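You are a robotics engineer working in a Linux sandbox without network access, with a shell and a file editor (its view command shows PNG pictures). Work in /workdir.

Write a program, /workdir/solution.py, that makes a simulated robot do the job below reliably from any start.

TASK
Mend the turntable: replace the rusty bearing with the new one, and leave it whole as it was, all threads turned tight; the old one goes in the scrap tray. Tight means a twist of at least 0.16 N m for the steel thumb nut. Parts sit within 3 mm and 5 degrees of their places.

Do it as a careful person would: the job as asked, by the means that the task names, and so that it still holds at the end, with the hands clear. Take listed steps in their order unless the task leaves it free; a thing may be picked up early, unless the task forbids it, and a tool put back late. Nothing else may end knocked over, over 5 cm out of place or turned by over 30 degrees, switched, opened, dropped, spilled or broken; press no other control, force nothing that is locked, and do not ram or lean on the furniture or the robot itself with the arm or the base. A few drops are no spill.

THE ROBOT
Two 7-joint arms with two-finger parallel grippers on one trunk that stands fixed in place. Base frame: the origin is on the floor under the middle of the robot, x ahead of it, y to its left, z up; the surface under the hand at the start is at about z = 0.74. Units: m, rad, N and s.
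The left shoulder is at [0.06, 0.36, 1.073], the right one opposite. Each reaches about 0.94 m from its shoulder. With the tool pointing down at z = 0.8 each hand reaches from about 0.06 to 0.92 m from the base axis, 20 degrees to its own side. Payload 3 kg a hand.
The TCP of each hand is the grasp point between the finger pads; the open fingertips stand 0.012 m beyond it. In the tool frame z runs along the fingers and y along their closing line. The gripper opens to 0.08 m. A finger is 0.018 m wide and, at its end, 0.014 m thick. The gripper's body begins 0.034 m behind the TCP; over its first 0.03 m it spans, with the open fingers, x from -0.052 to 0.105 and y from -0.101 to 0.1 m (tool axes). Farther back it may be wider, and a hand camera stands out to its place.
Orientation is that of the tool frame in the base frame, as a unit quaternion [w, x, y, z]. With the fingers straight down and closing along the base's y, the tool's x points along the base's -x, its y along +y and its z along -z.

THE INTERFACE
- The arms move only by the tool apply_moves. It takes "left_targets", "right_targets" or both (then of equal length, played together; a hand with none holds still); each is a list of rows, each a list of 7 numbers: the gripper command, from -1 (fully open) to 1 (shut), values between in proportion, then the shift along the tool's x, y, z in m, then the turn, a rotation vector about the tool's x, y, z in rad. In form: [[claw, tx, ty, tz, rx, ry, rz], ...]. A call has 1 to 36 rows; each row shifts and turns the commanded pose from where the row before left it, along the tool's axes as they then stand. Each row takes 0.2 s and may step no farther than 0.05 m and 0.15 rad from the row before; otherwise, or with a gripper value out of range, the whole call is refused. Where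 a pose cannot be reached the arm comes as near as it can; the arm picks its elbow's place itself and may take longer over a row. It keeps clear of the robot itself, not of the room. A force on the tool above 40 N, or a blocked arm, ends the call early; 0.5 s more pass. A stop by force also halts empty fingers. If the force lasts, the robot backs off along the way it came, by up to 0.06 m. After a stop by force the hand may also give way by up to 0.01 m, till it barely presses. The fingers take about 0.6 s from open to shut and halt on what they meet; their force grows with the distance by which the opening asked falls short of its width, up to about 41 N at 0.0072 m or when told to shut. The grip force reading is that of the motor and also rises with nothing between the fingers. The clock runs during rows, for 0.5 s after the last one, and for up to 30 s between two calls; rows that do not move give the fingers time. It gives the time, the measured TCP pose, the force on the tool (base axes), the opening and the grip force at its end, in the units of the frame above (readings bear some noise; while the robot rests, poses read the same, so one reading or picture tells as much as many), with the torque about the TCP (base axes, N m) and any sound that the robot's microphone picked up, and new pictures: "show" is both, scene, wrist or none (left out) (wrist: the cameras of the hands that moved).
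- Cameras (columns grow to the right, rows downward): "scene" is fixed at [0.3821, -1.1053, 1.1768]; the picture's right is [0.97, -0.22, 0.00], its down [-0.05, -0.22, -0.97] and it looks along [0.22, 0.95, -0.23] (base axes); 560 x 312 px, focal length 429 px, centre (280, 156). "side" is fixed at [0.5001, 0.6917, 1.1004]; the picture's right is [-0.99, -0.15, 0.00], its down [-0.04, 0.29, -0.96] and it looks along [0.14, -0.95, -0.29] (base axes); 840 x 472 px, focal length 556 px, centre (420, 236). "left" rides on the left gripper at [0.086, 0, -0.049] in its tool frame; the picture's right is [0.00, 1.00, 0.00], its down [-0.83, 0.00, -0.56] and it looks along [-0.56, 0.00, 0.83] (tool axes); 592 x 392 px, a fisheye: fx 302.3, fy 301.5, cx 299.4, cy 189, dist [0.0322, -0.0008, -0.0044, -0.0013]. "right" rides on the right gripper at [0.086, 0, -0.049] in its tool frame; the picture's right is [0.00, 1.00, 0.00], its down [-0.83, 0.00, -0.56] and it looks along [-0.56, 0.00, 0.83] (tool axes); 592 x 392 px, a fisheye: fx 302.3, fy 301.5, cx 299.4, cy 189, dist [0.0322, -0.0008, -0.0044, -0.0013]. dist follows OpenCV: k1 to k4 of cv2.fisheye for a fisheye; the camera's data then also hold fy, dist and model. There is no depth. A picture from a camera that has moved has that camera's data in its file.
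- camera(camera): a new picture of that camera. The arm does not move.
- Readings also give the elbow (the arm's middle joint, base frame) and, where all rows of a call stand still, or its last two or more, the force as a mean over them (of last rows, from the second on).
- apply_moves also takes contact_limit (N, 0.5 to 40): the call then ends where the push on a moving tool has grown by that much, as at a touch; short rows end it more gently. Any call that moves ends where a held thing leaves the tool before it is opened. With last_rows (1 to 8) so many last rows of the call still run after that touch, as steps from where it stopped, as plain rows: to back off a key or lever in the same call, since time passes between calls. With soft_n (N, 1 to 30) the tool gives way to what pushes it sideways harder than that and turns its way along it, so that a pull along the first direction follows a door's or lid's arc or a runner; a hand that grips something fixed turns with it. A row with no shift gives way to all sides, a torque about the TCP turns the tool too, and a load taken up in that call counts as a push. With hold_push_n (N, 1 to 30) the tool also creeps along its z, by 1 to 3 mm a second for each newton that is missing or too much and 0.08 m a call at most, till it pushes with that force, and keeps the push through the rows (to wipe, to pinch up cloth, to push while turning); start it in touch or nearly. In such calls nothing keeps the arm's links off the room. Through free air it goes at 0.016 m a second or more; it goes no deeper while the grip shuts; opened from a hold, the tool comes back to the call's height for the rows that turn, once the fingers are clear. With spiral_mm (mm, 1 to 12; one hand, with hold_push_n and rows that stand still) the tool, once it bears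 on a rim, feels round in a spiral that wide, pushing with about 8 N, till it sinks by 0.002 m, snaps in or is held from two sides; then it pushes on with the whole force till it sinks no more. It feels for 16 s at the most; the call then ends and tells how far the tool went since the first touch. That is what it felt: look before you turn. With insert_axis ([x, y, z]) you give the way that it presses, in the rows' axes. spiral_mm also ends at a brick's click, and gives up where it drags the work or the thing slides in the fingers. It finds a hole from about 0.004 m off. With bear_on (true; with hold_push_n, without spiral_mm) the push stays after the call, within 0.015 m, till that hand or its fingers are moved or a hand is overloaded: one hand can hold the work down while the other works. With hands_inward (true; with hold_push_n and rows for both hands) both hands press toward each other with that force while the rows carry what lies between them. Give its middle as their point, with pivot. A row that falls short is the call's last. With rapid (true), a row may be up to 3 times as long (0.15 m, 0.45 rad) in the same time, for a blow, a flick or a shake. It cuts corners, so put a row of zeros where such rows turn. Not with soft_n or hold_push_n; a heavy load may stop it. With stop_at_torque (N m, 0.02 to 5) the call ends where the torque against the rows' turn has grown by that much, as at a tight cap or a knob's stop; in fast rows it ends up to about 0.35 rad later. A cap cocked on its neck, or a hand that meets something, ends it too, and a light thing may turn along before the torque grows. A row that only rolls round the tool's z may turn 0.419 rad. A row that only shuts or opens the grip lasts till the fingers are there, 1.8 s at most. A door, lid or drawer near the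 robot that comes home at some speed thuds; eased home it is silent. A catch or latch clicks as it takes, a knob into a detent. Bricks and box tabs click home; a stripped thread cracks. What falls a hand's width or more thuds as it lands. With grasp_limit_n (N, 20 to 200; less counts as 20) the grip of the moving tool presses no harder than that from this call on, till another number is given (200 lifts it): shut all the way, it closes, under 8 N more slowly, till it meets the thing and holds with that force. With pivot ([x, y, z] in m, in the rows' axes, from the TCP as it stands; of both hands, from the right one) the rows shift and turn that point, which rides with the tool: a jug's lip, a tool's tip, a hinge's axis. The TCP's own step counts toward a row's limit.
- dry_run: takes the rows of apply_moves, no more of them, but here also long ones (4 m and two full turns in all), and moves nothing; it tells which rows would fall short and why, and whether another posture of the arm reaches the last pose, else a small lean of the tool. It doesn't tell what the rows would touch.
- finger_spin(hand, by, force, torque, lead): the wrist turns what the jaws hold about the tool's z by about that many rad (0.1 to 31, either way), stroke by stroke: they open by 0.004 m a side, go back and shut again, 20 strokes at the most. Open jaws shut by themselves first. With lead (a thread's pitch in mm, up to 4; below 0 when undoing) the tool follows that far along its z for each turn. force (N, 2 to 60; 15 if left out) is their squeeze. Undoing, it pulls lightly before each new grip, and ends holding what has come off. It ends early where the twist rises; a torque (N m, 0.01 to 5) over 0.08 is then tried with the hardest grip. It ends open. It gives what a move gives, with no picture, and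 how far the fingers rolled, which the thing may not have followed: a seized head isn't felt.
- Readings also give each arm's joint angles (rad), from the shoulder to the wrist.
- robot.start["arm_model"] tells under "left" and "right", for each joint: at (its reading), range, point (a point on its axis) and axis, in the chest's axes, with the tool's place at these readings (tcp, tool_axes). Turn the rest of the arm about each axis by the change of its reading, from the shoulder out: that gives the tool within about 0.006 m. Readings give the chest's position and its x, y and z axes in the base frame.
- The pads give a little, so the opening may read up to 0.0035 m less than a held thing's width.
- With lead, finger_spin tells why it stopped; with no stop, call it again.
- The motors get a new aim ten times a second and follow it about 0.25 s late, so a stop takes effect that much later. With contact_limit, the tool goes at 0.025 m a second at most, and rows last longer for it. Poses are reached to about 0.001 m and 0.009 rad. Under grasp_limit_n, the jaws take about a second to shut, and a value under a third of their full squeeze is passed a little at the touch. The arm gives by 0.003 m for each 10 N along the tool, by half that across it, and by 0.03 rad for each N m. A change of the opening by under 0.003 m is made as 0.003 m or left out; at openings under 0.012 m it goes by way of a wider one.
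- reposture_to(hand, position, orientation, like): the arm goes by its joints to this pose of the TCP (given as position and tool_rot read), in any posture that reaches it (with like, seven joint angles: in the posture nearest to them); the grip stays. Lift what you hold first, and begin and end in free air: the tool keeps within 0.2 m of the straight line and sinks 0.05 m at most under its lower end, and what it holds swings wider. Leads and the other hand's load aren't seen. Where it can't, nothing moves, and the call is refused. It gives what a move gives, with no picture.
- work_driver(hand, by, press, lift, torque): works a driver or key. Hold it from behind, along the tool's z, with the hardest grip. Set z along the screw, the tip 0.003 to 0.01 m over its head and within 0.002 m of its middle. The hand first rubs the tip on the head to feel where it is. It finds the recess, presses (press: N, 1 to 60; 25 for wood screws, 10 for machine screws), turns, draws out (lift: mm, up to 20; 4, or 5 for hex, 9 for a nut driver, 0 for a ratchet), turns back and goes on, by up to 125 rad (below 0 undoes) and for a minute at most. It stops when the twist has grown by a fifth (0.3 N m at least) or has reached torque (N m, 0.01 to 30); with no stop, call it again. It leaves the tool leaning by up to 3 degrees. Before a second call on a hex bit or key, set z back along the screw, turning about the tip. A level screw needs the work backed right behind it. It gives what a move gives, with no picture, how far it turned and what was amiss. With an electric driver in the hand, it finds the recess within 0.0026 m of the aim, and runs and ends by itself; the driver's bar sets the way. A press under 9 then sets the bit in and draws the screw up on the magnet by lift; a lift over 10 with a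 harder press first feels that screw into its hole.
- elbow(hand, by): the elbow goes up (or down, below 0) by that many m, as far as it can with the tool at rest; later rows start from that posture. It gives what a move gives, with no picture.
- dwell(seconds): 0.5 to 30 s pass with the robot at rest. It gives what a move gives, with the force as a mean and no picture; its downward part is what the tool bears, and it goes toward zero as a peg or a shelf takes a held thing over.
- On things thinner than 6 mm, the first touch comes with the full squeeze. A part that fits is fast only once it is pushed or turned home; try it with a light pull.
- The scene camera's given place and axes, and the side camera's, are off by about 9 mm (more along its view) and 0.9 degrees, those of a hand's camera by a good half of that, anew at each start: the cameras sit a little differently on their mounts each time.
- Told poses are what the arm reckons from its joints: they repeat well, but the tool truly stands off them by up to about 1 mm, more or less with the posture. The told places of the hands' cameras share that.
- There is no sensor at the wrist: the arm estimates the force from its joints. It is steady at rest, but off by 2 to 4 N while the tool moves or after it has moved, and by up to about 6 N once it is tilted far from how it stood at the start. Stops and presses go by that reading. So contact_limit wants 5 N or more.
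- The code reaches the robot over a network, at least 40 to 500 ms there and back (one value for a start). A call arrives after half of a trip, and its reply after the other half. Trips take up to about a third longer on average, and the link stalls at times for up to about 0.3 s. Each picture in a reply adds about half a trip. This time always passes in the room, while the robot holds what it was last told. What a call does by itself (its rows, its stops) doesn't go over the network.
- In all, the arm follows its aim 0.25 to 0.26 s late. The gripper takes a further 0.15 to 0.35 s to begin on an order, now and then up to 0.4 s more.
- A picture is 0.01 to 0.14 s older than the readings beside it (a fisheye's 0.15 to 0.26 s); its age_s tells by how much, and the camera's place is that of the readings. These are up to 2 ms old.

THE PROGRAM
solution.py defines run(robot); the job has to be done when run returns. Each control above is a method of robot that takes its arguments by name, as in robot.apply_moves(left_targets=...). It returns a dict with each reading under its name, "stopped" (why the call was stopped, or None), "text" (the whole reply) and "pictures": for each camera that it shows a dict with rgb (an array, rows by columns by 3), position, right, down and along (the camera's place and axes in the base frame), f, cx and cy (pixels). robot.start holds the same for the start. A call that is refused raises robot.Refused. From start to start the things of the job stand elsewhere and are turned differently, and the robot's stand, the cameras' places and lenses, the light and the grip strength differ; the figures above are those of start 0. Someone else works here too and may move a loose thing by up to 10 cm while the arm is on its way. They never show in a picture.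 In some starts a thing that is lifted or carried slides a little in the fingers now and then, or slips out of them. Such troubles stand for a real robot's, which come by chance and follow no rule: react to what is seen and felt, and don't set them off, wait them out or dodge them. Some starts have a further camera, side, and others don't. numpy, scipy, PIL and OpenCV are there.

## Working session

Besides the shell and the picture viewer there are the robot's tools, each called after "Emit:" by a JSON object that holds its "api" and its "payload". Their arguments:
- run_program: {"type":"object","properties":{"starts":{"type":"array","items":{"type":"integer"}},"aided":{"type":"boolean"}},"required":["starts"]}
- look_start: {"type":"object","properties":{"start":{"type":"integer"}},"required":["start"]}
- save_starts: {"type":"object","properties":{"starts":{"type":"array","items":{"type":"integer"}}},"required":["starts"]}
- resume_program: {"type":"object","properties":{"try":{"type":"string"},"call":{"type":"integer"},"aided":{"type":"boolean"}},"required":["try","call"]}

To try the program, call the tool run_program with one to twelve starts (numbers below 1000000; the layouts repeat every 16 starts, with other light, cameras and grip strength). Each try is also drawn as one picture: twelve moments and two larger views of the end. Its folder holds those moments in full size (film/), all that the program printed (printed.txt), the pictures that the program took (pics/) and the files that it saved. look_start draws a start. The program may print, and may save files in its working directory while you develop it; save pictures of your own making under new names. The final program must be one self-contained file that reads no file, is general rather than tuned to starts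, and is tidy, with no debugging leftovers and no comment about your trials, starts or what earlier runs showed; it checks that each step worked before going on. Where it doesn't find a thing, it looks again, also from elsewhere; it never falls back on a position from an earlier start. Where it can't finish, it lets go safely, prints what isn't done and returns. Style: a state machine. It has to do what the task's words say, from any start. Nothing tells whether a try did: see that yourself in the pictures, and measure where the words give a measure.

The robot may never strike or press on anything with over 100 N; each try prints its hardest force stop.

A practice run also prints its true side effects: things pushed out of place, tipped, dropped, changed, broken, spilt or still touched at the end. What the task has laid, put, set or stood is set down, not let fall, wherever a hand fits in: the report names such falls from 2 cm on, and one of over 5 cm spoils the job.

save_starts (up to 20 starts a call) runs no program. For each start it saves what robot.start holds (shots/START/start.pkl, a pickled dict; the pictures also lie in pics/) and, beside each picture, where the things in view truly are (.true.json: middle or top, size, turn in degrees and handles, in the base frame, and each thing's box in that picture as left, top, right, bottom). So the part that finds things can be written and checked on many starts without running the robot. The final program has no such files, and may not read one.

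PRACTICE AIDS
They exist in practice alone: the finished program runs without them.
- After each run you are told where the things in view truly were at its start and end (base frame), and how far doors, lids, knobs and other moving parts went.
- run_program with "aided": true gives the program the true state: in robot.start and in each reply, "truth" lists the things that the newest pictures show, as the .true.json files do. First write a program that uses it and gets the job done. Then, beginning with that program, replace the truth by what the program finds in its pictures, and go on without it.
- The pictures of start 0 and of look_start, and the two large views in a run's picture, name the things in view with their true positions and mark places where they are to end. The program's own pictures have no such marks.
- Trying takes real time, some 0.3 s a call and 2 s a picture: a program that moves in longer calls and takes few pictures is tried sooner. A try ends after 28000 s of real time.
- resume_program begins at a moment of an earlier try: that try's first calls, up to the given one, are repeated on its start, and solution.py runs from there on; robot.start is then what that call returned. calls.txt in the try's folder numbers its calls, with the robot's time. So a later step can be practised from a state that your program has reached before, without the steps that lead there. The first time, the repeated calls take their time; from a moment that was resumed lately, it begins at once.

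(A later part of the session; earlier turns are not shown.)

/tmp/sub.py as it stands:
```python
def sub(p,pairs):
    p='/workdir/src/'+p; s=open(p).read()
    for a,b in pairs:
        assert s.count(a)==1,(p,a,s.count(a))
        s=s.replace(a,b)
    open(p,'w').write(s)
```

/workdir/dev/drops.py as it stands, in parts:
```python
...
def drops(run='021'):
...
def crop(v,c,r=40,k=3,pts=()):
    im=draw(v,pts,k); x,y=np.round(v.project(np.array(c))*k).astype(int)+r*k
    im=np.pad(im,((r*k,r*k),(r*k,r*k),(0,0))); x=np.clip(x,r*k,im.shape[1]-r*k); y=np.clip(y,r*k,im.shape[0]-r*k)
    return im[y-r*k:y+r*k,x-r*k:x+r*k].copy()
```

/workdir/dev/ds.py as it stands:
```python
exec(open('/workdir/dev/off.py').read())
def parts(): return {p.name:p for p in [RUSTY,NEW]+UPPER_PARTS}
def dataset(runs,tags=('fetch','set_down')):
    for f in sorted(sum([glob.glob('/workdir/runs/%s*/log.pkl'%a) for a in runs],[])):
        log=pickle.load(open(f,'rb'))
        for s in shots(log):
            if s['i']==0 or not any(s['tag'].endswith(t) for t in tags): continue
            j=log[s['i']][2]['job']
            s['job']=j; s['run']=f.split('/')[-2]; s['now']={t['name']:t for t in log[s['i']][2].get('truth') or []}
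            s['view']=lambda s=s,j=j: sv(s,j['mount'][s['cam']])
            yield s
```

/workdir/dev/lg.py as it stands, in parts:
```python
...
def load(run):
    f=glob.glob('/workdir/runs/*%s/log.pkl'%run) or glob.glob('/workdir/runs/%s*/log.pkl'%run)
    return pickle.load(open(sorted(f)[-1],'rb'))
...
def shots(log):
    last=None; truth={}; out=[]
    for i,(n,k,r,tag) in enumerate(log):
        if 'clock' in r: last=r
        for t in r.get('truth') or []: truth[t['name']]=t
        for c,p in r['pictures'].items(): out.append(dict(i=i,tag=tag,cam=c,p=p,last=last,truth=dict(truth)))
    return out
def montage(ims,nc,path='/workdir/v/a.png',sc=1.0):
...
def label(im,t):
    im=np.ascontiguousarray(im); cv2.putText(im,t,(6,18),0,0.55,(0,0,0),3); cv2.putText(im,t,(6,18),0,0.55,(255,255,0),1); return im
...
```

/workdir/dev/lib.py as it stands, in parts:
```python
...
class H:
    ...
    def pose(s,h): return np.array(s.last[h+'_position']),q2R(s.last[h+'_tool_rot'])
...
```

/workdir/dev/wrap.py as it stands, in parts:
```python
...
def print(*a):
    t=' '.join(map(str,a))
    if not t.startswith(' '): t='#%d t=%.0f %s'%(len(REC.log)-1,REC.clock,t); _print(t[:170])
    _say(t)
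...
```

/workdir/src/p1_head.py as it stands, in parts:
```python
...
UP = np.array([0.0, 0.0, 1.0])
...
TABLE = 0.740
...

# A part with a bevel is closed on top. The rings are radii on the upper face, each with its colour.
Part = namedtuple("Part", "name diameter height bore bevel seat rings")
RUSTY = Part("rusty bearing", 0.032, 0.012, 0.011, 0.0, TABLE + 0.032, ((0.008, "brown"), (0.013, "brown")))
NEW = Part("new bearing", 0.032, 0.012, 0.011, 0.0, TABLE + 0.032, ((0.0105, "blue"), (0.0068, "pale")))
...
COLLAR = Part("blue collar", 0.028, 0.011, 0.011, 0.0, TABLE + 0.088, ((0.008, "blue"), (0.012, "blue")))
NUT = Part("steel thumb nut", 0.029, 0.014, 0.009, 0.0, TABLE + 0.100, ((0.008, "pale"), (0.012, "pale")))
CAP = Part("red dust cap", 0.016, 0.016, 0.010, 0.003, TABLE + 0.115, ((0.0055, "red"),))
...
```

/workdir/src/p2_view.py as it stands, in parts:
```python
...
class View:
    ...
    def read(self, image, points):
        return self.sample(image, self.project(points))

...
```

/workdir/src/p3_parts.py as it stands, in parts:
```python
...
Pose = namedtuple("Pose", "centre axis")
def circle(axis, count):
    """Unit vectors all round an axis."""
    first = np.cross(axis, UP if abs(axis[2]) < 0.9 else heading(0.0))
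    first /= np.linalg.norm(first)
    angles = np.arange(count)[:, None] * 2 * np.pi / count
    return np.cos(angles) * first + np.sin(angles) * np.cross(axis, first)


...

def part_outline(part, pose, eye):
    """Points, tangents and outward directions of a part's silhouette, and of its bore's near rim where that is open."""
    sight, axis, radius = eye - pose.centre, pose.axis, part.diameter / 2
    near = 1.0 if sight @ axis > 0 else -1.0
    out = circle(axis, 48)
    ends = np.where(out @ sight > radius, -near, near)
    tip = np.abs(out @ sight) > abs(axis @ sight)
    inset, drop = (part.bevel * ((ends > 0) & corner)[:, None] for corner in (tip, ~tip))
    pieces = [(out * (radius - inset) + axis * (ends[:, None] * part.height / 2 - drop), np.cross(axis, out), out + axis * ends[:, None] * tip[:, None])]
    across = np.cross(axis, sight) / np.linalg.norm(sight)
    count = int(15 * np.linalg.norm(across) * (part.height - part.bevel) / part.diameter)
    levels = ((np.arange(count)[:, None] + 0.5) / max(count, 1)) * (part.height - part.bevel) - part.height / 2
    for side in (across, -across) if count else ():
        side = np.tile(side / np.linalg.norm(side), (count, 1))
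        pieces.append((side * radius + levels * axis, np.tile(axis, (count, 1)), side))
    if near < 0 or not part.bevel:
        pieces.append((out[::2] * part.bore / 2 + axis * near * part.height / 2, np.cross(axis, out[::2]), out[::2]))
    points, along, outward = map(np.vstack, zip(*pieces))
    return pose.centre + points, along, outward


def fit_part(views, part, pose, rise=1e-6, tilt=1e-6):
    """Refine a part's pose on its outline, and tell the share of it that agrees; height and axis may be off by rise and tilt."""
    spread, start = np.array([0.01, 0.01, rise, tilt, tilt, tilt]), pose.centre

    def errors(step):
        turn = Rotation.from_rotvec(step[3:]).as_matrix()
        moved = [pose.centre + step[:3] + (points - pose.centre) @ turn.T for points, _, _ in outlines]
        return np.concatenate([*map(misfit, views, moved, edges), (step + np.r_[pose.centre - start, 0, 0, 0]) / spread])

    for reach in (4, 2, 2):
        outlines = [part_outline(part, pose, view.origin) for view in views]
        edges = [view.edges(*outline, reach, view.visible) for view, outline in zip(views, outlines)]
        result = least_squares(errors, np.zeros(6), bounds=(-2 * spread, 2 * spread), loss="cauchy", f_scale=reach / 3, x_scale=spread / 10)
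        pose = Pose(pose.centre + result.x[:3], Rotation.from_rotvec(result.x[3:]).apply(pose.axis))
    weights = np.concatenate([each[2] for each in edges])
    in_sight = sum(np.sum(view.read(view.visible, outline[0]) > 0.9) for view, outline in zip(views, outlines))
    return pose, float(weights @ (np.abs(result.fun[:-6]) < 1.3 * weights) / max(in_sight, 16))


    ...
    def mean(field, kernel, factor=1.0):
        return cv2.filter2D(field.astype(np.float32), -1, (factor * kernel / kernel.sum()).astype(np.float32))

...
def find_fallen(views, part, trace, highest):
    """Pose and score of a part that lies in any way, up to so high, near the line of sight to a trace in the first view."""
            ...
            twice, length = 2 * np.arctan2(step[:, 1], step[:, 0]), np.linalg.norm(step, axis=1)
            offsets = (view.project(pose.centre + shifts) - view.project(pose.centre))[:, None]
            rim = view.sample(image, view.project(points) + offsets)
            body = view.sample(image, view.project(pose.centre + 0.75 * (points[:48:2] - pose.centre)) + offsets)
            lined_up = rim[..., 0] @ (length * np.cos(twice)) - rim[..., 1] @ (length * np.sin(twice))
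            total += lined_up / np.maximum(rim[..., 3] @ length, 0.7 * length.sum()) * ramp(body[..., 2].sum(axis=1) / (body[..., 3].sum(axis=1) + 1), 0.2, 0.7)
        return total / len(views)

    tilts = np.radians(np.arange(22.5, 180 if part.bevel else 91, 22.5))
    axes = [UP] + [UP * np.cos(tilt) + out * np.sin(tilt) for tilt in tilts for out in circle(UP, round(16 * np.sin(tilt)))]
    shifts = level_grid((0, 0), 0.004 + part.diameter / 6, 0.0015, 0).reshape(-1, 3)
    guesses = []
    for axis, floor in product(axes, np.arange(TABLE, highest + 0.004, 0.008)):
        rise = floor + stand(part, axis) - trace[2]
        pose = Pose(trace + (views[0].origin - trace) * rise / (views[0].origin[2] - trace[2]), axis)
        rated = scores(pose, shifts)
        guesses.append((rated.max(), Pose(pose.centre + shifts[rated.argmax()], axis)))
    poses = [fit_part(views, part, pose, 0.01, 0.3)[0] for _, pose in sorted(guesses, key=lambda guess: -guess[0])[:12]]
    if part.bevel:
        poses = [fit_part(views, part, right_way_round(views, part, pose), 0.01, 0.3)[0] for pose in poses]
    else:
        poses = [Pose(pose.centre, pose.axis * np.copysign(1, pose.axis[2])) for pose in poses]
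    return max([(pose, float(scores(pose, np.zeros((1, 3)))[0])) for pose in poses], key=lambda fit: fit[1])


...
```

```bash
cd /workdir && cat > /tmp/x.py <<'E'
import sys; sys.path.insert(0,'/workdir/dev')
from lg import *
log=load(sys.argv[1])
for i in map(int,sys.argv[2:]):
    n,k,r,tag=log[i]; print(i,tag,{a:(np.round(b,4).tolist()[-2:] if 'targets' in a else b) for a,b in k.items()}); print(r['text'][:1100]); print(r.get('job',{}).get('point'))
E
python3 /tmp/x.py 022_start0 399 400 401; python3 /tmp/x.py 022_start1 254
```

```text
399 fit/push_down/play/play {'right_targets': [[1.0, 0.0, 0.0, 0.0, 0.0, 0.0, 0.0], [1.0, 0.0, 0.0, 0.0, 0.0, 0.0, 0.0]], 'hold_push_n': 14, 'insert_axis': [-0.7071067811865477, 2.7755575615628914e-17, 0.7071067811865475]}
clock: 665.8
left_position: [0.3993, 0.52, 1.1199]
left_tool_rot: [-0.264, 0.665, 0.643, 0.275]
left_contact_force: [2.6, 2.2, 0.5]
left_mean force: [2.56, 2.23, 0.43]
left_ft_torque: [-0.4, 0.19, -0.22]
left_opening: 0.0799
left_grasp_force: 0.0
left_joint angles: [0.14, -0.681, -0.215, 2.669, -0.977, 1.271, -1.262]
left_elbow: [-0.0721, 0.3957, 1.3689]
right_position: [0.7187, -0.0029, 0.8738]
right_tool_rot: [0.105, 0.887, -0.254, 0.37]
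right_contact_force: [-5.9, -6.2, 14.4]
right_mean force: [-4.58, -5.61, 12.55]
right_ft_torque: [-0.13, -0.16, 0.35]
right_opening: 0.0148
right_grasp_force: 41.0
right_joint angles: [0.899, 0.815, -0.382, 1.559, -0.796, 0.667, -1.307]
right_elbow: [0.2599, -0.1578, 1.234]
right joints allow a turn about the tool's z of: [4.189, -2.443]
chest position: [-0.0003, -0.0002, 1.073]
chest axes: [[1.0, 0.0, 0.0005], [0.0, 1.0, 0.0001], [-0.0005, -0.0001, 1.0]]
heard: snap
{'left': array([0.39994, 0.5203 , 1.11982]), 'right': array([ 0.71902309, -0.00378663,  0.8751    ])}
400 fit/let_go/grip/play/play {'right_targets': [[0.15, 0.0, 0.0, 0.0, 0.0, 0.0, 0.0]]}
clock: 667.2
left_position: [0.4001, 0.5199, 1.1198]
left_tool_rot: [-0.264, 0.664, 0.643, 0.275]
left_contact_force: [2.3, 1.9, 0.9]
left_mean force: [2.42, 1.89, 0.88]
left_ft_torque: [-0.31, 0.23, -0.15]
left_opening: 0.0799
left_grasp_force: 0.0
left_joint angles: [0.14, -0.681, -0.215, 2.669, -0.977, 1.271, -1.262]
left_elbow: [-0.0721, 0.3957, 1.3689]
right_position: [0.7187, -0.003, 0.8736]
right_tool_rot: [0.104, 0.888, -0.253, 0.37]
right_contact_force: [0.6, -2.3, -1.5]
right_mean force: [0.57, -2.23, -1.32]
right_ft_torque: [-0.01, -0.24, 0.34]
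right_opening: 0.0337
right_grasp_force: 0.0
right_joint angles: [0.899, 0.813, -0.382, 1.56, -0.798, 0.665, -1.309]
right_elbow: [0.2601, -0.1579, 1.2349]
right joints allow a turn about the tool's z of: [4.363, -2.443]
chest position: [0.0002, -0.0001, 1.073]
chest axes: [[1.0, 0.0, 0.0], [0.0, 1.0, 0.0], [0.0, 0.0, 1.0]]
{'left': array([0.39994, 0.5203 , 1.11982]), 'right': array([ 0.7187, -0.0029,  0.8738])}
401 check_stack/tops_stack/hover/travel/lift_to/move/play/play {'right_targets': [[0.15, 0.013, -0.0, -0.0129, -0.0012, 0.0, -0.0012]]}
clock: 668.0
left_position: [0.4001, 0.52, 1.1197]
left_tool_rot: [-0.264, 0.664, 0.643, 0.275]
left_contact_force: [2.5, 1.9, 0.9]
left_ft_torque: [-0.29, 0.24, -0.14]
left_opening: 0.0799
left_grasp_force: 0.1
left_joint angles: [0.14, -0.681, -0.215, 2.669, -0.977, 1.271, -1.262]
left_elbow: [-0.0721, 0.3957, 1.3689]
right_position: [0.7194, -0.0035, 0.884]
right_tool_rot: [0.104, 0.888, -0.253, 0.37]
right_contact_force: [1.6, -1.8, -2.1]
right_ft_torque: [-0.03, -0.1, 0.15]
right_opening: 0.0337
right_grasp_force: 0.2
right_joint angles: [0.897, 0.794, -0.379, 1.564, -0.794, 0.675, -1.323]
right_elbow: [0.2582, -0.1611, 1.2401]
right joints allow a turn about the tool's z of: [4.363, -2.443]
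chest position: [0.0002, -0.0001, 1.073]
chest axes: [[1.0, 0.0, 0.0], [0.0, 1.0, 0.0], [0.0, 0.0, 1.0]]
{'left': array([0.39994, 0.5203 , 1.11982]), 'right': array([ 0.7187 , -0.00296,  0.892  ])}
254 fetch/close_on/ease_to/feel_to/lift_to/move/play/play {'right_targets': [[-0.1, -0.0029, 0.0, 0.0029, 0.0, 0.0, 0.0], [-0.1, -0.0029, 0.0, 0.0029, 0.0, 0.0, 0.0]], 'contact_limit': 8}
clock: 482.4
left_position: [0.4002, 0.5205, 1.1204]
left_tool_rot: [-0.267, 0.663, 0.642, 0.276]
left_contact_force: [-0.6, -1.7, -1.5]
left_ft_torque: [0.3, 0.07, -0.19]
left_opening: 0.0799
left_grasp_force: 0.1
left_joint angles: [-0.012, -0.663, -0.091, 2.676, -0.92, 1.204, -1.302]
left_elbow: [-0.0702, 0.3661, 1.3731]
right_position: [0.656, 0.1551, 0.7631]
right_tool_rot: [-0.294, 0.587, 0.713, 0.245]
right_contact_force: [1.5, 1.1, 1.1]
right_ft_torque: [-0.18, 0.16, 0.39]
right_opening: 0.0437
right_grasp_force: 0.1
right_joint angles: [0.293, 1.194, 0.487, 1.237, 0.553, 0.609, 1.377]
right_elbow: [0.3559, -0.2301, 1.1221]
right joints allow a turn about the tool's z of: [0.873, -5.585]
the right wrist leant on something, up to 10 N
chest position: [0.0, -0.0, 1.0729]
chest axes: [[1.0, 0.0, 0.0], [0.0, 1.0, 0.0], [0.0, 0.0, 1.0]]
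stops so far: 1
stopped in row 5 (right hand): the arm was blocked; the commanded pose is now the measured one
{'left': array([0.40006, 0.52054, 1.12012]), 'right': array([0.65585839, 0.15558239, 0.763     ])}
```

```bash
cd /workdir && python3 dev/show.py 022_start3 375 382; python3 dev/show.py 022_start5 415 422; cat > /tmp/y.py <<'E'
import sys; sys.path.insert(0,'/workdir/dev')
from lg import *
from scipy.spatial.transform import Rotation
np.set_printoptions(precision=3,suppress=True,linewidth=200)
log=load('022_start1')
am=log[0][2]['arm_model']['right']
print({k:(v if k!='joints' else None) for k,v in am.items()} if isinstance(am,dict) else type(am))
r=log[254][2]
w,x,y,z=r['right_tool_rot']; R=Rotation.from_quat([x,y,z,w]).as_matrix()
p=np.array(r['right_position'])
print(R)
for zz in (0.863,0.84,0.82,0.79): print('spindle in tool',zz,(np.array([0.626,-0.013,zz])-p)@R)
print('elbow',(np.array(r['right_elbow'])-p)@R)
print(log[254][2]['job']['loose'])
E
python3 /tmp/y.py; grep -l "leant" runs/0*/printed.txt runs/0*/calls.txt 2>/dev/null | head
```

```text
375 670 fit/move/play/play l 1  [588.   99.9 889. ] lean45.1 F [-1.5  0.4  1.3] op14.7 g44 
376 672 r_to_seat/feel_to/lift_to/move/play/play l 4 {'contact_limit': 7} [587.8 100.2 874.1] lean45.1 F [-0.9 -3.1  4.2] op14.7 g44 stopped in row 4 (left hand): the force on the tool changed by as much as was asked; the c
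377 674 fit/push_down/play/play l 6 {'hold_push_n': 14, 'insert_axis': [-0.7071067811865475, -2.7755575615628914e-17, 0.7071067811865474]} [588.2 100.1 872.9] lean45.2 F [-4.2  0.1 15.2] op14.8 g44 
378 676 fit/let_go/grip/play/play l 1  [588.2 100.2 872.9] lean45.1 F [-1.7 -2.5  2.6] op33.7 g0 
379 677 tack/hover/travel/lift_to/move/play/play l 1  [588.2 100.7 887.8] lean45.1 F [-1.  -2.4  0.3] op33.7 g0 
380 678 k/tops_stack/hover/travel/move/play/play l 3  [589.1  99.5 894. ] lean44.7 F [-1.3 -1.   0.7] op33.7 g0 
381 check_stack/tops_stack/hover PIC []
382 681 spect/look_down_on/travel/move/play/play l 9  [630.3 -70.9 941. ] lean44.9 F [ 0.8 -3.1  0.1] op33.7 g0 
415 732 fit/move/play/play r 1  [619.1 -15.  888.9] lean44.8 F [ 2.2  1.4 -0.2] op15.1 g42 
416 734 r_to_seat/feel_to/lift_to/move/play/play r 4 {'contact_limit': 7} [619.3 -15.  874.5] lean44.8 F [0.4 0.7 1.6] op15.1 g42 stopped in row 4 (right hand): the force on the tool changed by as much as was asked; the 
417 736 fit/push_down/play/play r 6 {'hold_push_n': 14, 'insert_axis': [-0.7071067811865476, 2.7755575615628914e-17, 0.7071067811865475]} [618.8 -15.5 873.4] lean45.2 F [-5.2 -4.4 14.8] op15.1 g42 
418 737 fit/let_go/grip/play/play r 1  [618.7 -15.5 873.3] lean45.2 F [0.  1.2 1. ] op34.0 g0 
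419 738 tack/hover/travel/lift_to/move/play/play r 1  [619.5 -14.8 886. ] lean45.2 F [-0.1  0.5  0. ] op34.0 g0 
420 740 k/tops_stack/hover/travel/move/play/play r 3  [619.2 -15.5 894.1] lean44.7 F [ 0.4 -0.4  0.9] op34.0 g0 
421 check_stack/tops_stack/hover PIC []
422 742 spect/look_down_on/travel/move/play/play r 7  [ 632.9 -153.9  941. ] lean44.9 F [ 1.5  1.3 -1. ] op34.0 g0 
{'at': [0.10158, -0.33929, 0.10071, 2.49634, 0.03944, 0.98437, 0.17383], 'range': [[-2.86234, 2.86234], [-1.72788, 1.72788], [-2.86234, 2.86234], [0.10472, 3.03687], [-2.86234, 2.86234], [-0.57596, 3.12414], [-3.64774, 2.07694]], 'point': [[0.06, -0.36, 0.0], [0.06, -0.36, 0.0], [-0.0446, -0.3707, 0.298], [0.0315, -0.3546, 0.3253], [0.3907, -0.2879, 0.1811], [0.3907, -0.2879, 0.1811], [0.4773, -0.2727, 0.074]], 'axis': [[0.0, 0.0, 1.0], [-0.1014, 0.9948, 0.0], [-0.3311, -0.0338, 0.943], [-0.1952, 0.9802, -0.0335], [0.8198, 0.1443, -0.5542], [-0.1738, 0.9848, -0.0006], [-0.0009, -0.0008, -1.0]], 'slides': [False, False, False, False, False, False, False], 'tcp': [0.4772, -0.2728, -0.026], 'tool_axes': [[-1.0, -0.0009, 0.0009], [-0.0009, 1.0, -0.0008], [-0.0009, -0.0008, -1.0]]}
[[-0.137  0.982 -0.132]
 [ 0.693  0.19   0.695]
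 [ 0.707  0.004 -0.707]]
spindle in tool 0.863 [-0.042 -0.061 -0.183]
spindle in tool 0.84 [-0.058 -0.061 -0.167]
spindle in tool 0.82 [-0.072 -0.061 -0.153]
spindle in tool 0.79 [-0.093 -0.061 -0.132]
elbow [ 0.028 -0.366 -0.482]
{'new bearing': (array([0.655, 0.156, 0.75 ]), array([0., 0., 1.])), 'red dust cap': (array([ 0.513, -0.005,  0.748]), array([0.005, 0.002, 1.   ])), 'steel thumb nut': (array([ 0.524, -0.081,  0.75 ]), array([0.23 , 0.045, 0.972])), 'blue collar': (array([0.547, 0.039, 0.745]), array([0., 0., 1.])), 'white platter': (array([ 0.566, -0.141,  0.746]), array([0., 0., 1.])), 'brass sleeve': (array([ 0.475, -0.042,  0.749]), array([0., 0., 1.])), 'black index disc': (array([0.496, 0.089, 0.747]), array([0., 0., 1.])), 'rusty bearing': (array([ 0.677, -0.21 ,  0.75 ]), array([0., 0., 1.]))}
```

```bash
cd /workdir && cat > dev/leant.py <<'E'
import sys,glob,pickle,re,collections
for f in sorted(sum([glob.glob('/workdir/runs/%s_*/log.pkl'%a) for a in sys.argv[1:]],[])):
    log=pickle.load(open(f,'rb'))
    for i,(n,k,r,tag) in enumerate(log):
        for x in r.get('text','').split('\n'):
            if not re.match(r'(clock|left_|right_|chest|left joints|right joints|heard|stops so|stopped in row \d+ \(\w+ hand\): the (force on the tool changed|torque)|picture|$)',x): print(f.split('/')[-2],i,tag[-50:],x[:130])
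E
python3 dev/leant.py 020 022 | awk '{k=$4" "$5" "$6" "$7; c[k]++; if(c[k]<6) print}' | head -50
```

```text
020_start102 5 survey/find_base/look_down_on taken
020_start102 7 survey/use/calibrate/find_base/look_down_on taken
020_start102 9 survey/use/calibrate/look_down_on taken
020_start102 11 survey/use/calibrate taken
020_start102 13 survey/use/calibrate taken
020_start104 186 fetch/lift_to/move/play stopped in row 5 (left hand): the held thing left the tool; the commanded pose is now the measured one
020_start107 186 fetch/lift_to/move/play stopped in row 4 (left hand): the held thing left the tool; the commanded pose is now the measured one
020_start108 333 fit/push_down/play the left tool went since the first touch: [-0.0007, 0.0, -0.001]
020_start108 333 fit/push_down/play stopped in row 6 (left hand): it sank and bears again, or is held from two sides; the commanded pose is now the measured one
022_start1 254 ch/close_on/ease_to/feel_to/lift_to/move/play/play the right wrist leant on something, up to 10 N
022_start1 254 ch/close_on/ease_to/feel_to/lift_to/move/play/play stopped in row 5 (right hand): the arm was blocked; the commanded pose is now the measured one
022_start3 180 take_off/ease_to/feel_to/lift_to/move/play/play stopped in row 20 (left hand): the held thing left the tool; the commanded pose is now the measured one
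022_start4 184 park/set_down/travel/move/play/play stopped in row 9 (left hand): the held thing left the tool; the commanded pose is now the measured one
022_start4 212 ue/close_on/ease_to/feel_to/lift_to/move/play/play stopped in row 15 (right hand): the force on the tool passed its limit at 40 N (the readings are from after the stop); the command
```

```bash
cd /workdir && cat dev/lg.py dev/off.py dev/drops.py; cat /tmp/b.py; python3 - <<'E'
import sys; sys.path.insert(0,'/workdir/dev')
from lg import *
for s in (1,2,4,5):
    log=load('022_start%d'%s)
    print(s,[(i,[t['name'][:5]+str(t['tilt']) for t in e[2]['truth'] if 'nut' in t['name']]) for i,e in enumerate(log) if e[0]=='camera' and 'sight_fallen' in e[3]])
E
```

```text
import sys,pickle,cv2,numpy as np,glob
def load(run):
    f=glob.glob('/workdir/runs/*%s/log.pkl'%run) or glob.glob('/workdir/runs/%s*/log.pkl'%run)
    return pickle.load(open(sorted(f)[-1],'rb'))
def pic(p):
    q={k:(np.array(v) if isinstance(v,list) else v) for k,v in p.items() if k!='png'}
    q['rgb']=cv2.imdecode(p['png'],1)[:,:,::-1].copy(); return q
def shots(log):
    last=None; truth={}; out=[]
    for i,(n,k,r,tag) in enumerate(log):
        if 'clock' in r: last=r
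        for t in r.get('truth') or []: truth[t['name']]=t
        for c,p in r['pictures'].items(): out.append(dict(i=i,tag=tag,cam=c,p=p,last=last,truth=dict(truth)))
    return out
def montage(ims,nc,path='/workdir/v/a.png',sc=1.0):
    h=max(i.shape[0] for i in ims); w=max(i.shape[1] for i in ims); o=[]
    for i in ims:
        if i.ndim==2: i=np.dstack([i]*3)
        z=np.zeros((h,w,3),np.uint8); z[:i.shape[0],:i.shape[1]]=i; o.append(z)
    while len(o)%nc: o.append(0*o[0])
    m=np.vstack([np.hstack(o[i:i+nc]) for i in range(0,len(o),nc)])
    if sc!=1: m=cv2.resize(m,None,fx=sc,fy=sc,interpolation=cv2.INTER_AREA if sc<1 else cv2.INTER_CUBIC)
    cv2.imwrite(path,m[:,:,::-1])
def label(im,t):
    im=np.ascontiguousarray(im); cv2.putText(im,t,(6,18),0,0.55,(0,0,0),3); cv2.putText(im,t,(6,18),0,0.55,(255,255,0),1); return im
if __name__=='__main__':
    S=shots(load(sys.argv[1])); sc=float(sys.argv[2]); nc=int(sys.argv[3]); ims=[]
    for t in sys.argv[4:]:
        for s in S:
            if (t.isdigit() and s['i']==int(t)) or (not t.isdigit() and s['tag'].startswith(t)): ims.append(label(pic(s['p'])['rgb'],'%d %s'%(s['i'],s['tag'])))
    montage(ims,nc,sc=sc)
import sys; sys.path.insert(0,'/workdir/dev')
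from lg import *
import json,os,time
exec(''.join(open(f).read() for f in sorted(glob.glob('/workdir/src/p*.py'))))
np.set_printoptions(precision=2,suppress=True,linewidth=200)
def mkview(p,last,cam,mount=np.zeros(6)):
    w,x,y,z=last[cam+'_tool_rot']
    return View(pic(p) if 'png' in p else p,np.array(last[cam+'_position']),Rotation.from_quat([x,y,z,w]).as_matrix(),last[cam+'_opening'],mount)
def sv(s,mount=np.zeros(6)): return mkview(s['p'],s['last'],s['cam'],mount)
def things(s):
    th={}
    for f in glob.glob(f'/workdir/shots/{s}/pics/*.true.json'):
        for t in json.load(open(f))['things']: th[t['name']]=t
    return th
def draw(v,pts=(),k=2,cols=((255,0,0),(0,255,0),(255,255,0),(0,255,255))):
    im=np.clip(v.rgb*200*(0.6+0.4*v.visible[...,None]),0,255).astype(np.uint8); im=cv2.resize(im,None,fx=k,fy=k,interpolation=cv2.INTER_CUBIC)
    for i,P in enumerate(pts):
        px=P if P.shape[-1]==2 else v.project(P)
        for q in px.reshape(-1,2): cv2.circle(im,tuple(np.round((q+0.5)*k-0.5).astype(int)),1,cols[i%len(cols)],-1)
    return im
exec(open('/workdir/dev/ds.py').read())
import re
def drops(run='021'):
    P=parts()
    for f in sorted(glob.glob('/workdir/runs/%s*/log.pkl'%run)):
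        log=pickle.load(open(f,'rb')); S=[s for s in shots(log) if s['i']]
        for k,s in enumerate(S):
            if log[s['i']-2][0]=='dwell' or log[s['i']-3][0]=='dwell' and log[s['i']-1][0]!='camera' and log[s['i']-2][0]!='camera':
                grp=[s]
                for t in S[k+1:k+5]:
                    if t['tag'].startswith('park'): grp.append(t)
                    else: break
                held=[log[i][2]['job']['held'] for i in range(s['i']-8,s['i']) if log[i][2].get('job',{}).get('held')]
                if len(grp)<5 or not held: continue
                j=log[s['i']][2]['job']; name=held[-1]; t=grp[-1]['truth'][name]
                if t['centre'][2]<0.7: continue
                yield dict(run=f.split('/')[-2],i=s['i'],part=P[name],truth=t,all=grp[-1]['truth'],job=j,shots=grp,views=lambda grp=grp,j=j:[sv(g,j['mount'][g['cam']]) for g in grp])
def crop(v,c,r=40,k=3,pts=()):
    im=draw(v,pts,k); x,y=np.round(v.project(np.array(c))*k).astype(int)+r*k
    im=np.pad(im,((r*k,r*k),(r*k,r*k),(0,0))); x=np.clip(x,r*k,im.shape[1]-r*k); y=np.clip(y,r*k,im.shape[0]-r*k)
    return im[y-r*k:y+r*k,x-r*k:x+r*k].copy()
exec(open('/workdir/dev/drops.py').read())
D=pickle.load(open('/tmp/drops.pkl','rb')); P=parts(); ims=[]
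ks=list(map(int,sys.argv[1:])) or range(len(D))
for k in ks:
    d=D[k]; part=P[d['name']]; c=np.array(d['truth']['centre']); V=[sv(g,d['job']['mount'][g['cam']]) for g in d['shots']]
    ranks=[]
    for v in V:
        T=traces(v,part,c,0.25); ray=c+(v.origin-c)*(TABLE+0.015-c[2])/(v.origin[2]-c[2])
        m=[i for i,t in enumerate(T) if gap(t,ray)<0.004+part.diameter/4]; ranks.append('%s/%d'%(m[0] if m else '-',len(T)))
    tr=T[m[0]] if m else ray
    t0=time.time(); pose,sc=find_fallen(V[:1:-1],part,tr,0.772 if c[2]<0.8 else 0.828)
    tilt=np.degrees(np.arccos(np.clip(pose.axis[2],-1,1))); tt=d['truth']['tilt']
    if not part.bevel: tilt=min(tilt,180-tilt); tt=min(tt,180-tt)
    print(k,part.name[-8:],' '.join(ranks),'sc %.2f'%sc,((pose.centre-c)*1e3).round(1),'tilt %d/%d'%(tilt,tt),'%.1fs'%(time.time()-t0),'' if np.linalg.norm(pose.centre-c)<0.004 and abs(tilt-tt)<12 else '<<<<')
    if len(ks)<20: ims+=[label(crop(v,c,36,3,[part_outline(part,pose,v.origin)[0]]),str(k)) for v in V[2:]]
if ims: montage(ims,6)
1 [(40, ['steel0']), (42, ['steel0']), (44, ['steel0']), (109, ['steel180']), (111, ['steel180']), (113, ['steel180']), (130, []), (132, []), (134, []), (151, ['steel180']), (153, ['steel180']), (155, ['steel180']), (320, ['steel180']), (322, ['steel180']), (324, ['steel180'])]
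2 [(98, ['steel180']), (100, ['steel180']), (102, ['steel180'])]
4 [(36, ['steel0']), (38, ['steel0']), (40, ['steel0']), (105, ['steel180']), (107, ['steel180']), (109, ['steel180']), (191, ['steel180']), (193, ['steel180']), (195, ['steel180'])]
5 [(37, ['steel0']), (39, ['steel0']), (41, ['steel0']), (60, ['steel0']), (62, ['steel0']), (64, ['steel0']), (135, ['steel0']), (137, ['steel0']), (139, ['steel0']), (191, ['steel0']), (193, ['steel0']), (195, ['steel0']), (210, ['steel0']), (212, ['steel0']), (214, ['steel0'])]
```

```bash
cd /workdir && cat > /tmp/z.py <<'E'
exec(open('/workdir/dev/drops.py').read())
ims=[]
for run,idx in (('022_start1',(109,111,113,151,153,155)),('022_start2',(98,100,102)),('022_start4',(105,107,109)),('022_start5',(135,137,139))):
    log=load(run)
    for s in shots(log):
        if s['i'] in idx:
            v=sv(s,log[s['i']][2]['job']['mount'][s['cam']]); t=s['truth']['steel thumb nut']
            ims.append(label(crop(v,t['centre'],36,3),'%s %d'%(run[-1],t['tilt'])))
montage(ims,6)
E
python3 /tmp/z.py
```

```text
(no output)
```

View /workdir/v/a.png

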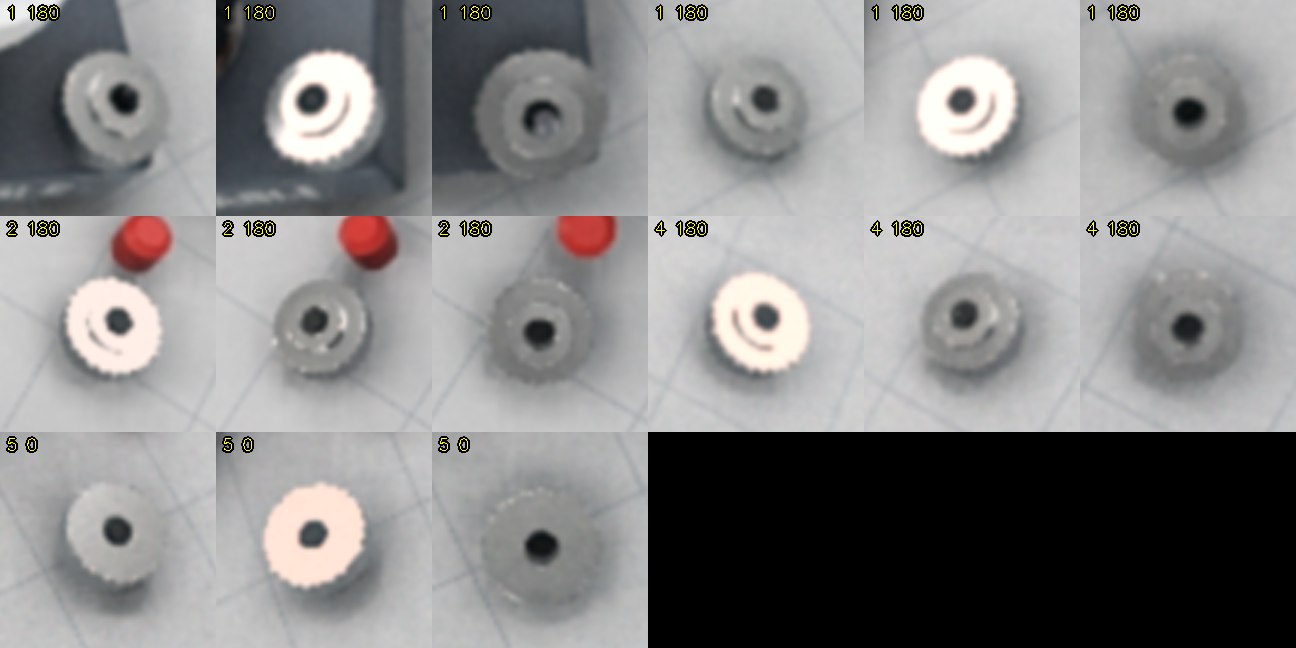

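```bash
cd /workdir && cp -r src /tmp/src_022 && cat /tmp/sub.py && cat > /tmp/e.py <<'E'
exec(open('/tmp/sub.py').read())
sub('p1_head.py',[
('''# A part with a bevel is closed on top. The rings are radii on the upper face, each with its colour.
Part = namedtuple("Part", "name diameter height bore bevel seat rings")''',
'''# A part with a bevel is closed on top. The rings are radii on the upper face, each with its colour.
# A boss (diameter, height) is a narrower foot under the part.
Part = namedtuple("Part", "name diameter height bore bevel seat rings boss", defaults=[(0.0, 0.0)])'''),
('''((0.008, "pale"), (0.012, "pale")))''','''((0.008, "pale"), (0.012, "pale")), (0.017, 0.005))''')])
s=open('/workdir/src/p3_parts.py').read()
a=s.index('def part_outline'); b=s.index('def fit_part')
s=s[:a]+'''def silhouette(centre, axis, eye, diameter, height, bevel=0.0):
    """Points, tangents and outward directions of the silhouette of a cylinder, the rim's points first."""
    sight, radius, out = eye - centre, diameter / 2, circle(axis, 48)
    ends = np.where(out @ sight > radius, -1.0, 1.0) * np.copysign(1.0, sight @ axis)
    tip = np.abs(out @ sight) > abs(axis @ sight)
    inset, drop = (bevel * ((ends > 0) & corner)[:, None] for corner in (tip, ~tip))
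    rim = centre + out * (radius - inset) + axis * (ends[:, None] * height / 2 - drop)
    pieces = [(rim, np.cross(axis, out), out + axis * (ends * tip)[:, None])]
    across = np.cross(axis, sight) / np.linalg.norm(sight)
    count = int(15 * np.linalg.norm(across) * (height - bevel) / diameter)
    levels = ((np.arange(count)[:, None] + 0.5) / max(count, 1)) * (height - bevel) - height / 2
    for side in (across, -across) if count else ():
        side = np.tile(side / np.linalg.norm(side), (count, 1))
        pieces.append((centre + side * radius + levels * axis, np.tile(axis, (count, 1)), side))
    return [np.vstack(each) for each in zip(*pieces)]


def part_outline(part, pose, eye):
    """The same for a whole part, with its boss and the near rim of its bore where they show."""
    (centre, axis), (boss_diameter, boss_height) = pose, part.boss
    facing, out = (eye - centre) @ axis, circle(axis, 24)
    pieces = [silhouette(centre + axis * boss_height / 2, axis, eye, part.diameter, part.height - boss_height, part.bevel)]
    if boss_height:
        boss = silhouette(centre - axis * (part.height - boss_height) / 2, axis, eye, boss_diameter, boss_height)
        under = centre - axis * (part.height / 2 - boss_height)
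        crossing = boss[0] + np.outer((under - boss[0]) @ axis / max(facing, 1e-6), eye - centre)
        shows = (facing < 0) | (np.linalg.norm(crossing - under, axis=1) > part.diameter / 2)
        pieces.append([each[shows] for each in boss])
    if facing < 0 or not part.bevel:
        pieces.append((centre + out * part.bore / 2 + axis * np.copysign(part.height / 2, facing), np.cross(axis, out), out))
    return [np.vstack(each) for each in zip(*pieces)]


'''+s[b:]
open('/workdir/src/p3_parts.py','w').write(s)
sub('p3_parts.py',[
('''    tilts = np.radians(np.arange(22.5, 180 if part.bevel else 91, 22.5))
    axes = [UP] + [UP * np.cos(tilt) + out * np.sin(tilt) for tilt in tilts for out in circle(UP, round(16 * np.sin(tilt)))]
''','''    tilts = np.radians(np.arange(0, 181 if part.bevel or part.boss[1] else 91, 22.5))
    axes = [UP * np.cos(tilt) + out * np.sin(tilt) for tilt in tilts for out in circle(UP, max(1, round(16 * np.sin(tilt))))]
'''),
('''    else:
        poses = [Pose(pose.centre, pose.axis * np.copysign(1, pose.axis[2])) for pose in poses]
''','''    elif part.boss[1]:
        poses += [fit_part(views, part, Pose(pose.centre, -pose.axis), 0.01, 0.3)[0] for pose in poses]
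    else:
        poses = [Pose(pose.centre, pose.axis * np.copysign(1, pose.axis[2])) for pose in poses]
''')])
E
python3 /tmp/e.py; cat > /tmp/z2.py <<'E'
exec(open('/workdir/dev/drops.py').read())
cases=[]
for run,idx in (('022_start1',(109,111,113)),('022_start1',(151,153,155)),('022_start2',(98,100,102)),('022_start4',(105,107,109)),('022_start5',(135,137,139))):
    log=load(run); S=[s for s in shots(log) if s['i'] in idx]
    cases.append(([sv(s,log[s['i']][2]['job']['mount'][s['cam']]) for s in S][::-1],S[-1]['truth']['steel thumb nut']))
for d in pickle.load(open('/tmp/drops.pkl','rb')):
    if 'nut' in d['name']: cases.append(([sv(g,d['job']['mount'][g['cam']]) for g in d['shots']][:1:-1],d['truth']))
ims=[]
for boss in [eval(a) for a in sys.argv[1:]]:
  part=NUT._replace(boss=boss); print(boss); ims=[]
  for V,t in cases:
    c=np.array(t['centre']); v=V[0]; ray=c+(v.origin-c)*(TABLE+0.015-c[2])/(v.origin[2]-c[2])
    t0=time.time(); pose,sc=find_fallen(V,part,ray,0.772)
    print(' sc %.2f'%sc,((pose.centre-c)*1e3).round(1),'tilt %d/%d'%(np.degrees(np.arccos(np.clip(pose.axis[2],-1,1))),t['tilt']),'%.1fs'%(time.time()-t0))
    ims+=[label(crop(v,c,30,3,[part_outline(part,pose,v.origin)[0]]),str(t['tilt'])) for v in V]
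montage(ims,9)
E
python3 /tmp/z2.py "(0.017,0.005)" "(0.016,0.006)" "(0.017,0.004)"
```

```text
def sub(p,pairs):
    p='/workdir/src/'+p; s=open(p).read()
    for a,b in pairs:
        assert s.count(a)==1,(p,a,s.count(a))
        s=s.replace(a,b)
    open(p,'w').write(s)
(0.017, 0.005)
 sc 0.66 [-1.1  1.1  1.4] tilt 13/180 3.1s
 sc 0.67 [-0.1  1.2  1.1] tilt 10/180 2.9s
 sc 0.63 [-1.9 -1.2  1.7] tilt 11/180 3.9s
 sc 0.64 [-1.2  0.5  1.1] tilt 11/180 4.5s
 sc 0.51 [-0.3  0.8  2.1] tilt 1/0 4.2s
 sc 0.67 [-0.1 -1.3  1.7] tilt 0/0 3.8s
 sc 0.62 [-0.3  0.7  2.5] tilt 2/0 3.4s
 sc 0.59 [-0.1  0.3  2.5] tilt 6/0 3.4s
 sc 0.45 [0.  0.4 2.1] tilt 62/62 4.4s
 sc 0.68 [-1.7 -1.8  1.4] tilt 10/180 3.7s
 sc 0.61 [-1.3  1.4  1.9] tilt 14/180 4.1s
(0.016, 0.006)
 sc 0.67 [-1.8  0.7  2. ] tilt 16/180 2.9s
 sc 0.68 [-1.2  0.4  1.6] tilt 14/180 2.8s
 sc 0.63 [-2.2 -1.1  2.2] tilt 10/180 2.9s
 sc 0.64 [ 0.1 -1.   1.5] tilt 10/180 3.1s
 sc 0.51 [-0.1  0.9  2.2] tilt 2/0 4.8s
 sc 0.68 [-0.2 -1.2  1.7] tilt 0/0 3.5s
 sc 0.64 [-0.3  0.5  2.6] tilt 2/0 4.5s
 sc 0.60 [-0.2 -0.5  3. ] tilt 11/0 4.2s
 sc 0.43 [0.3 0.5 1.5] tilt 60/62 4.0s
 sc 0.68 [-1.  -1.8  1.1] tilt 9/180 3.3s
 sc 0.62 [-1.2  1.1  1.8] tilt 13/180 3.4s
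(0.017, 0.004)
 sc 0.66 [-1.8  0.4  1.5] tilt 14/180 4.6s
 sc 0.67 [-1.2  0.4  1.2] tilt 13/180 4.8s
 sc 0.64 [-2.1 -0.9  1.2] tilt 10/180 3.7s
 sc 0.65 [-1.2  0.3  0.9] tilt 9/180 3.0s
 sc 0.50 [-0.1  0.9  1.9] tilt 3/0 3.7s
 sc 0.66 [-0.3 -1.2  1.8] tilt 0/0 4.5s
 sc 0.61 [-0.2  0.6  2.5] tilt 1/0 3.0s
 sc 0.59 [0.1 0.6 2.5] tilt 6/0 3.0s
 sc 0.46 [0.  0.5 2. ] tilt 64/62 4.1s
 sc 0.69 [-1.6 -1.9  1. ] tilt 10/180 2.9s
 sc 0.63 [-1.   0.4  0.9] tilt 12/180 3.0s
```

View /workdir/v/a.png

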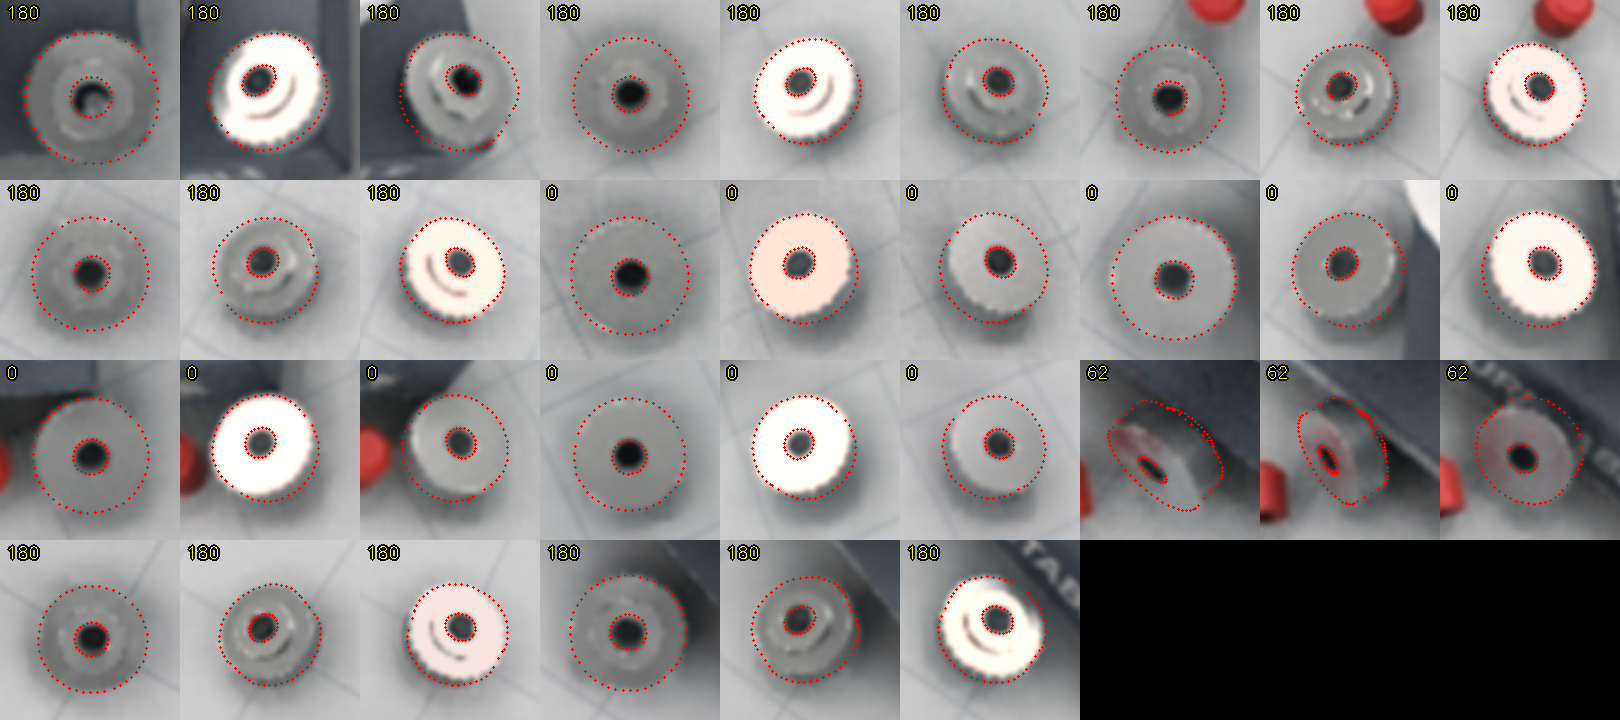

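```bash
cd /workdir && cat > /tmp/z3.py <<'E'
exec(open('/tmp/z2.py').read().split('ims=[]')[0])
for V,t in cases:
    c=np.array(t['centre']); v=V[0]; ray=c+(v.origin-c)*(TABLE+0.015-c[2])/(v.origin[2]-c[2])
    pose,sc=find_fallen(V,NUT,ray,0.772); o=[]
    for view in V:
        facing=(view.origin-pose.centre)@pose.axis
        end=pose.centre+pose.axis*np.sign(facing)*NUT.height/2
        L=view.read(view.rgb,end+circle(pose.axis,24)*np.linspace(0.0065,0.0115,7)[:,None,None]).mean(axis=2)
        rough=np.abs(np.diff(L,2,axis=0)).max(axis=0)/np.median(L)
        o.append('%.2f: %.3f %.3f'%(facing/np.linalg.norm(view.origin-pose.centre),np.percentile(rough,80),np.percentile(np.ptp(L,axis=0),80)/np.median(L)))
    print(t['tilt'],' | '.join(o))
E
python3 /tmp/z3.py
```

```text
180 0.99: 0.094 0.207 | 0.83: 0.165 0.420 | 0.73: 0.089 0.233
180 0.99: 0.053 0.155 | 0.88: 0.102 0.220 | 0.78: 0.053 0.203
180 0.99: 0.079 0.161 | 0.81: 0.115 0.238 | 0.85: 0.061 0.085
180 0.98: 0.054 0.157 | 0.88: 0.075 0.200 | 0.77: 0.066 0.176
0 0.99: 0.021 0.040 | 0.89: 0.004 0.009 | 0.87: 0.013 0.048
0 0.99: 0.012 0.034 | 0.87: 0.009 0.023 | 0.89: 0.006 0.012
0 0.99: 0.012 0.037 | 0.90: 0.017 0.022 | 0.87: 0.017 0.051
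0 0.98: 0.007 0.028 | 0.89: 0.007 0.008 | 0.93: 0.007 0.049
62 0.42: 0.025 0.124 | 0.42: 0.025 0.172 | 0.84: 0.020 0.080
180 1.00: 0.077 0.175 | 0.82: 0.135 0.207 | 0.87: 0.123 0.163
180 0.98: 0.060 0.177 | 0.89: 0.133 0.259 | 0.76: 0.075 0.389
```

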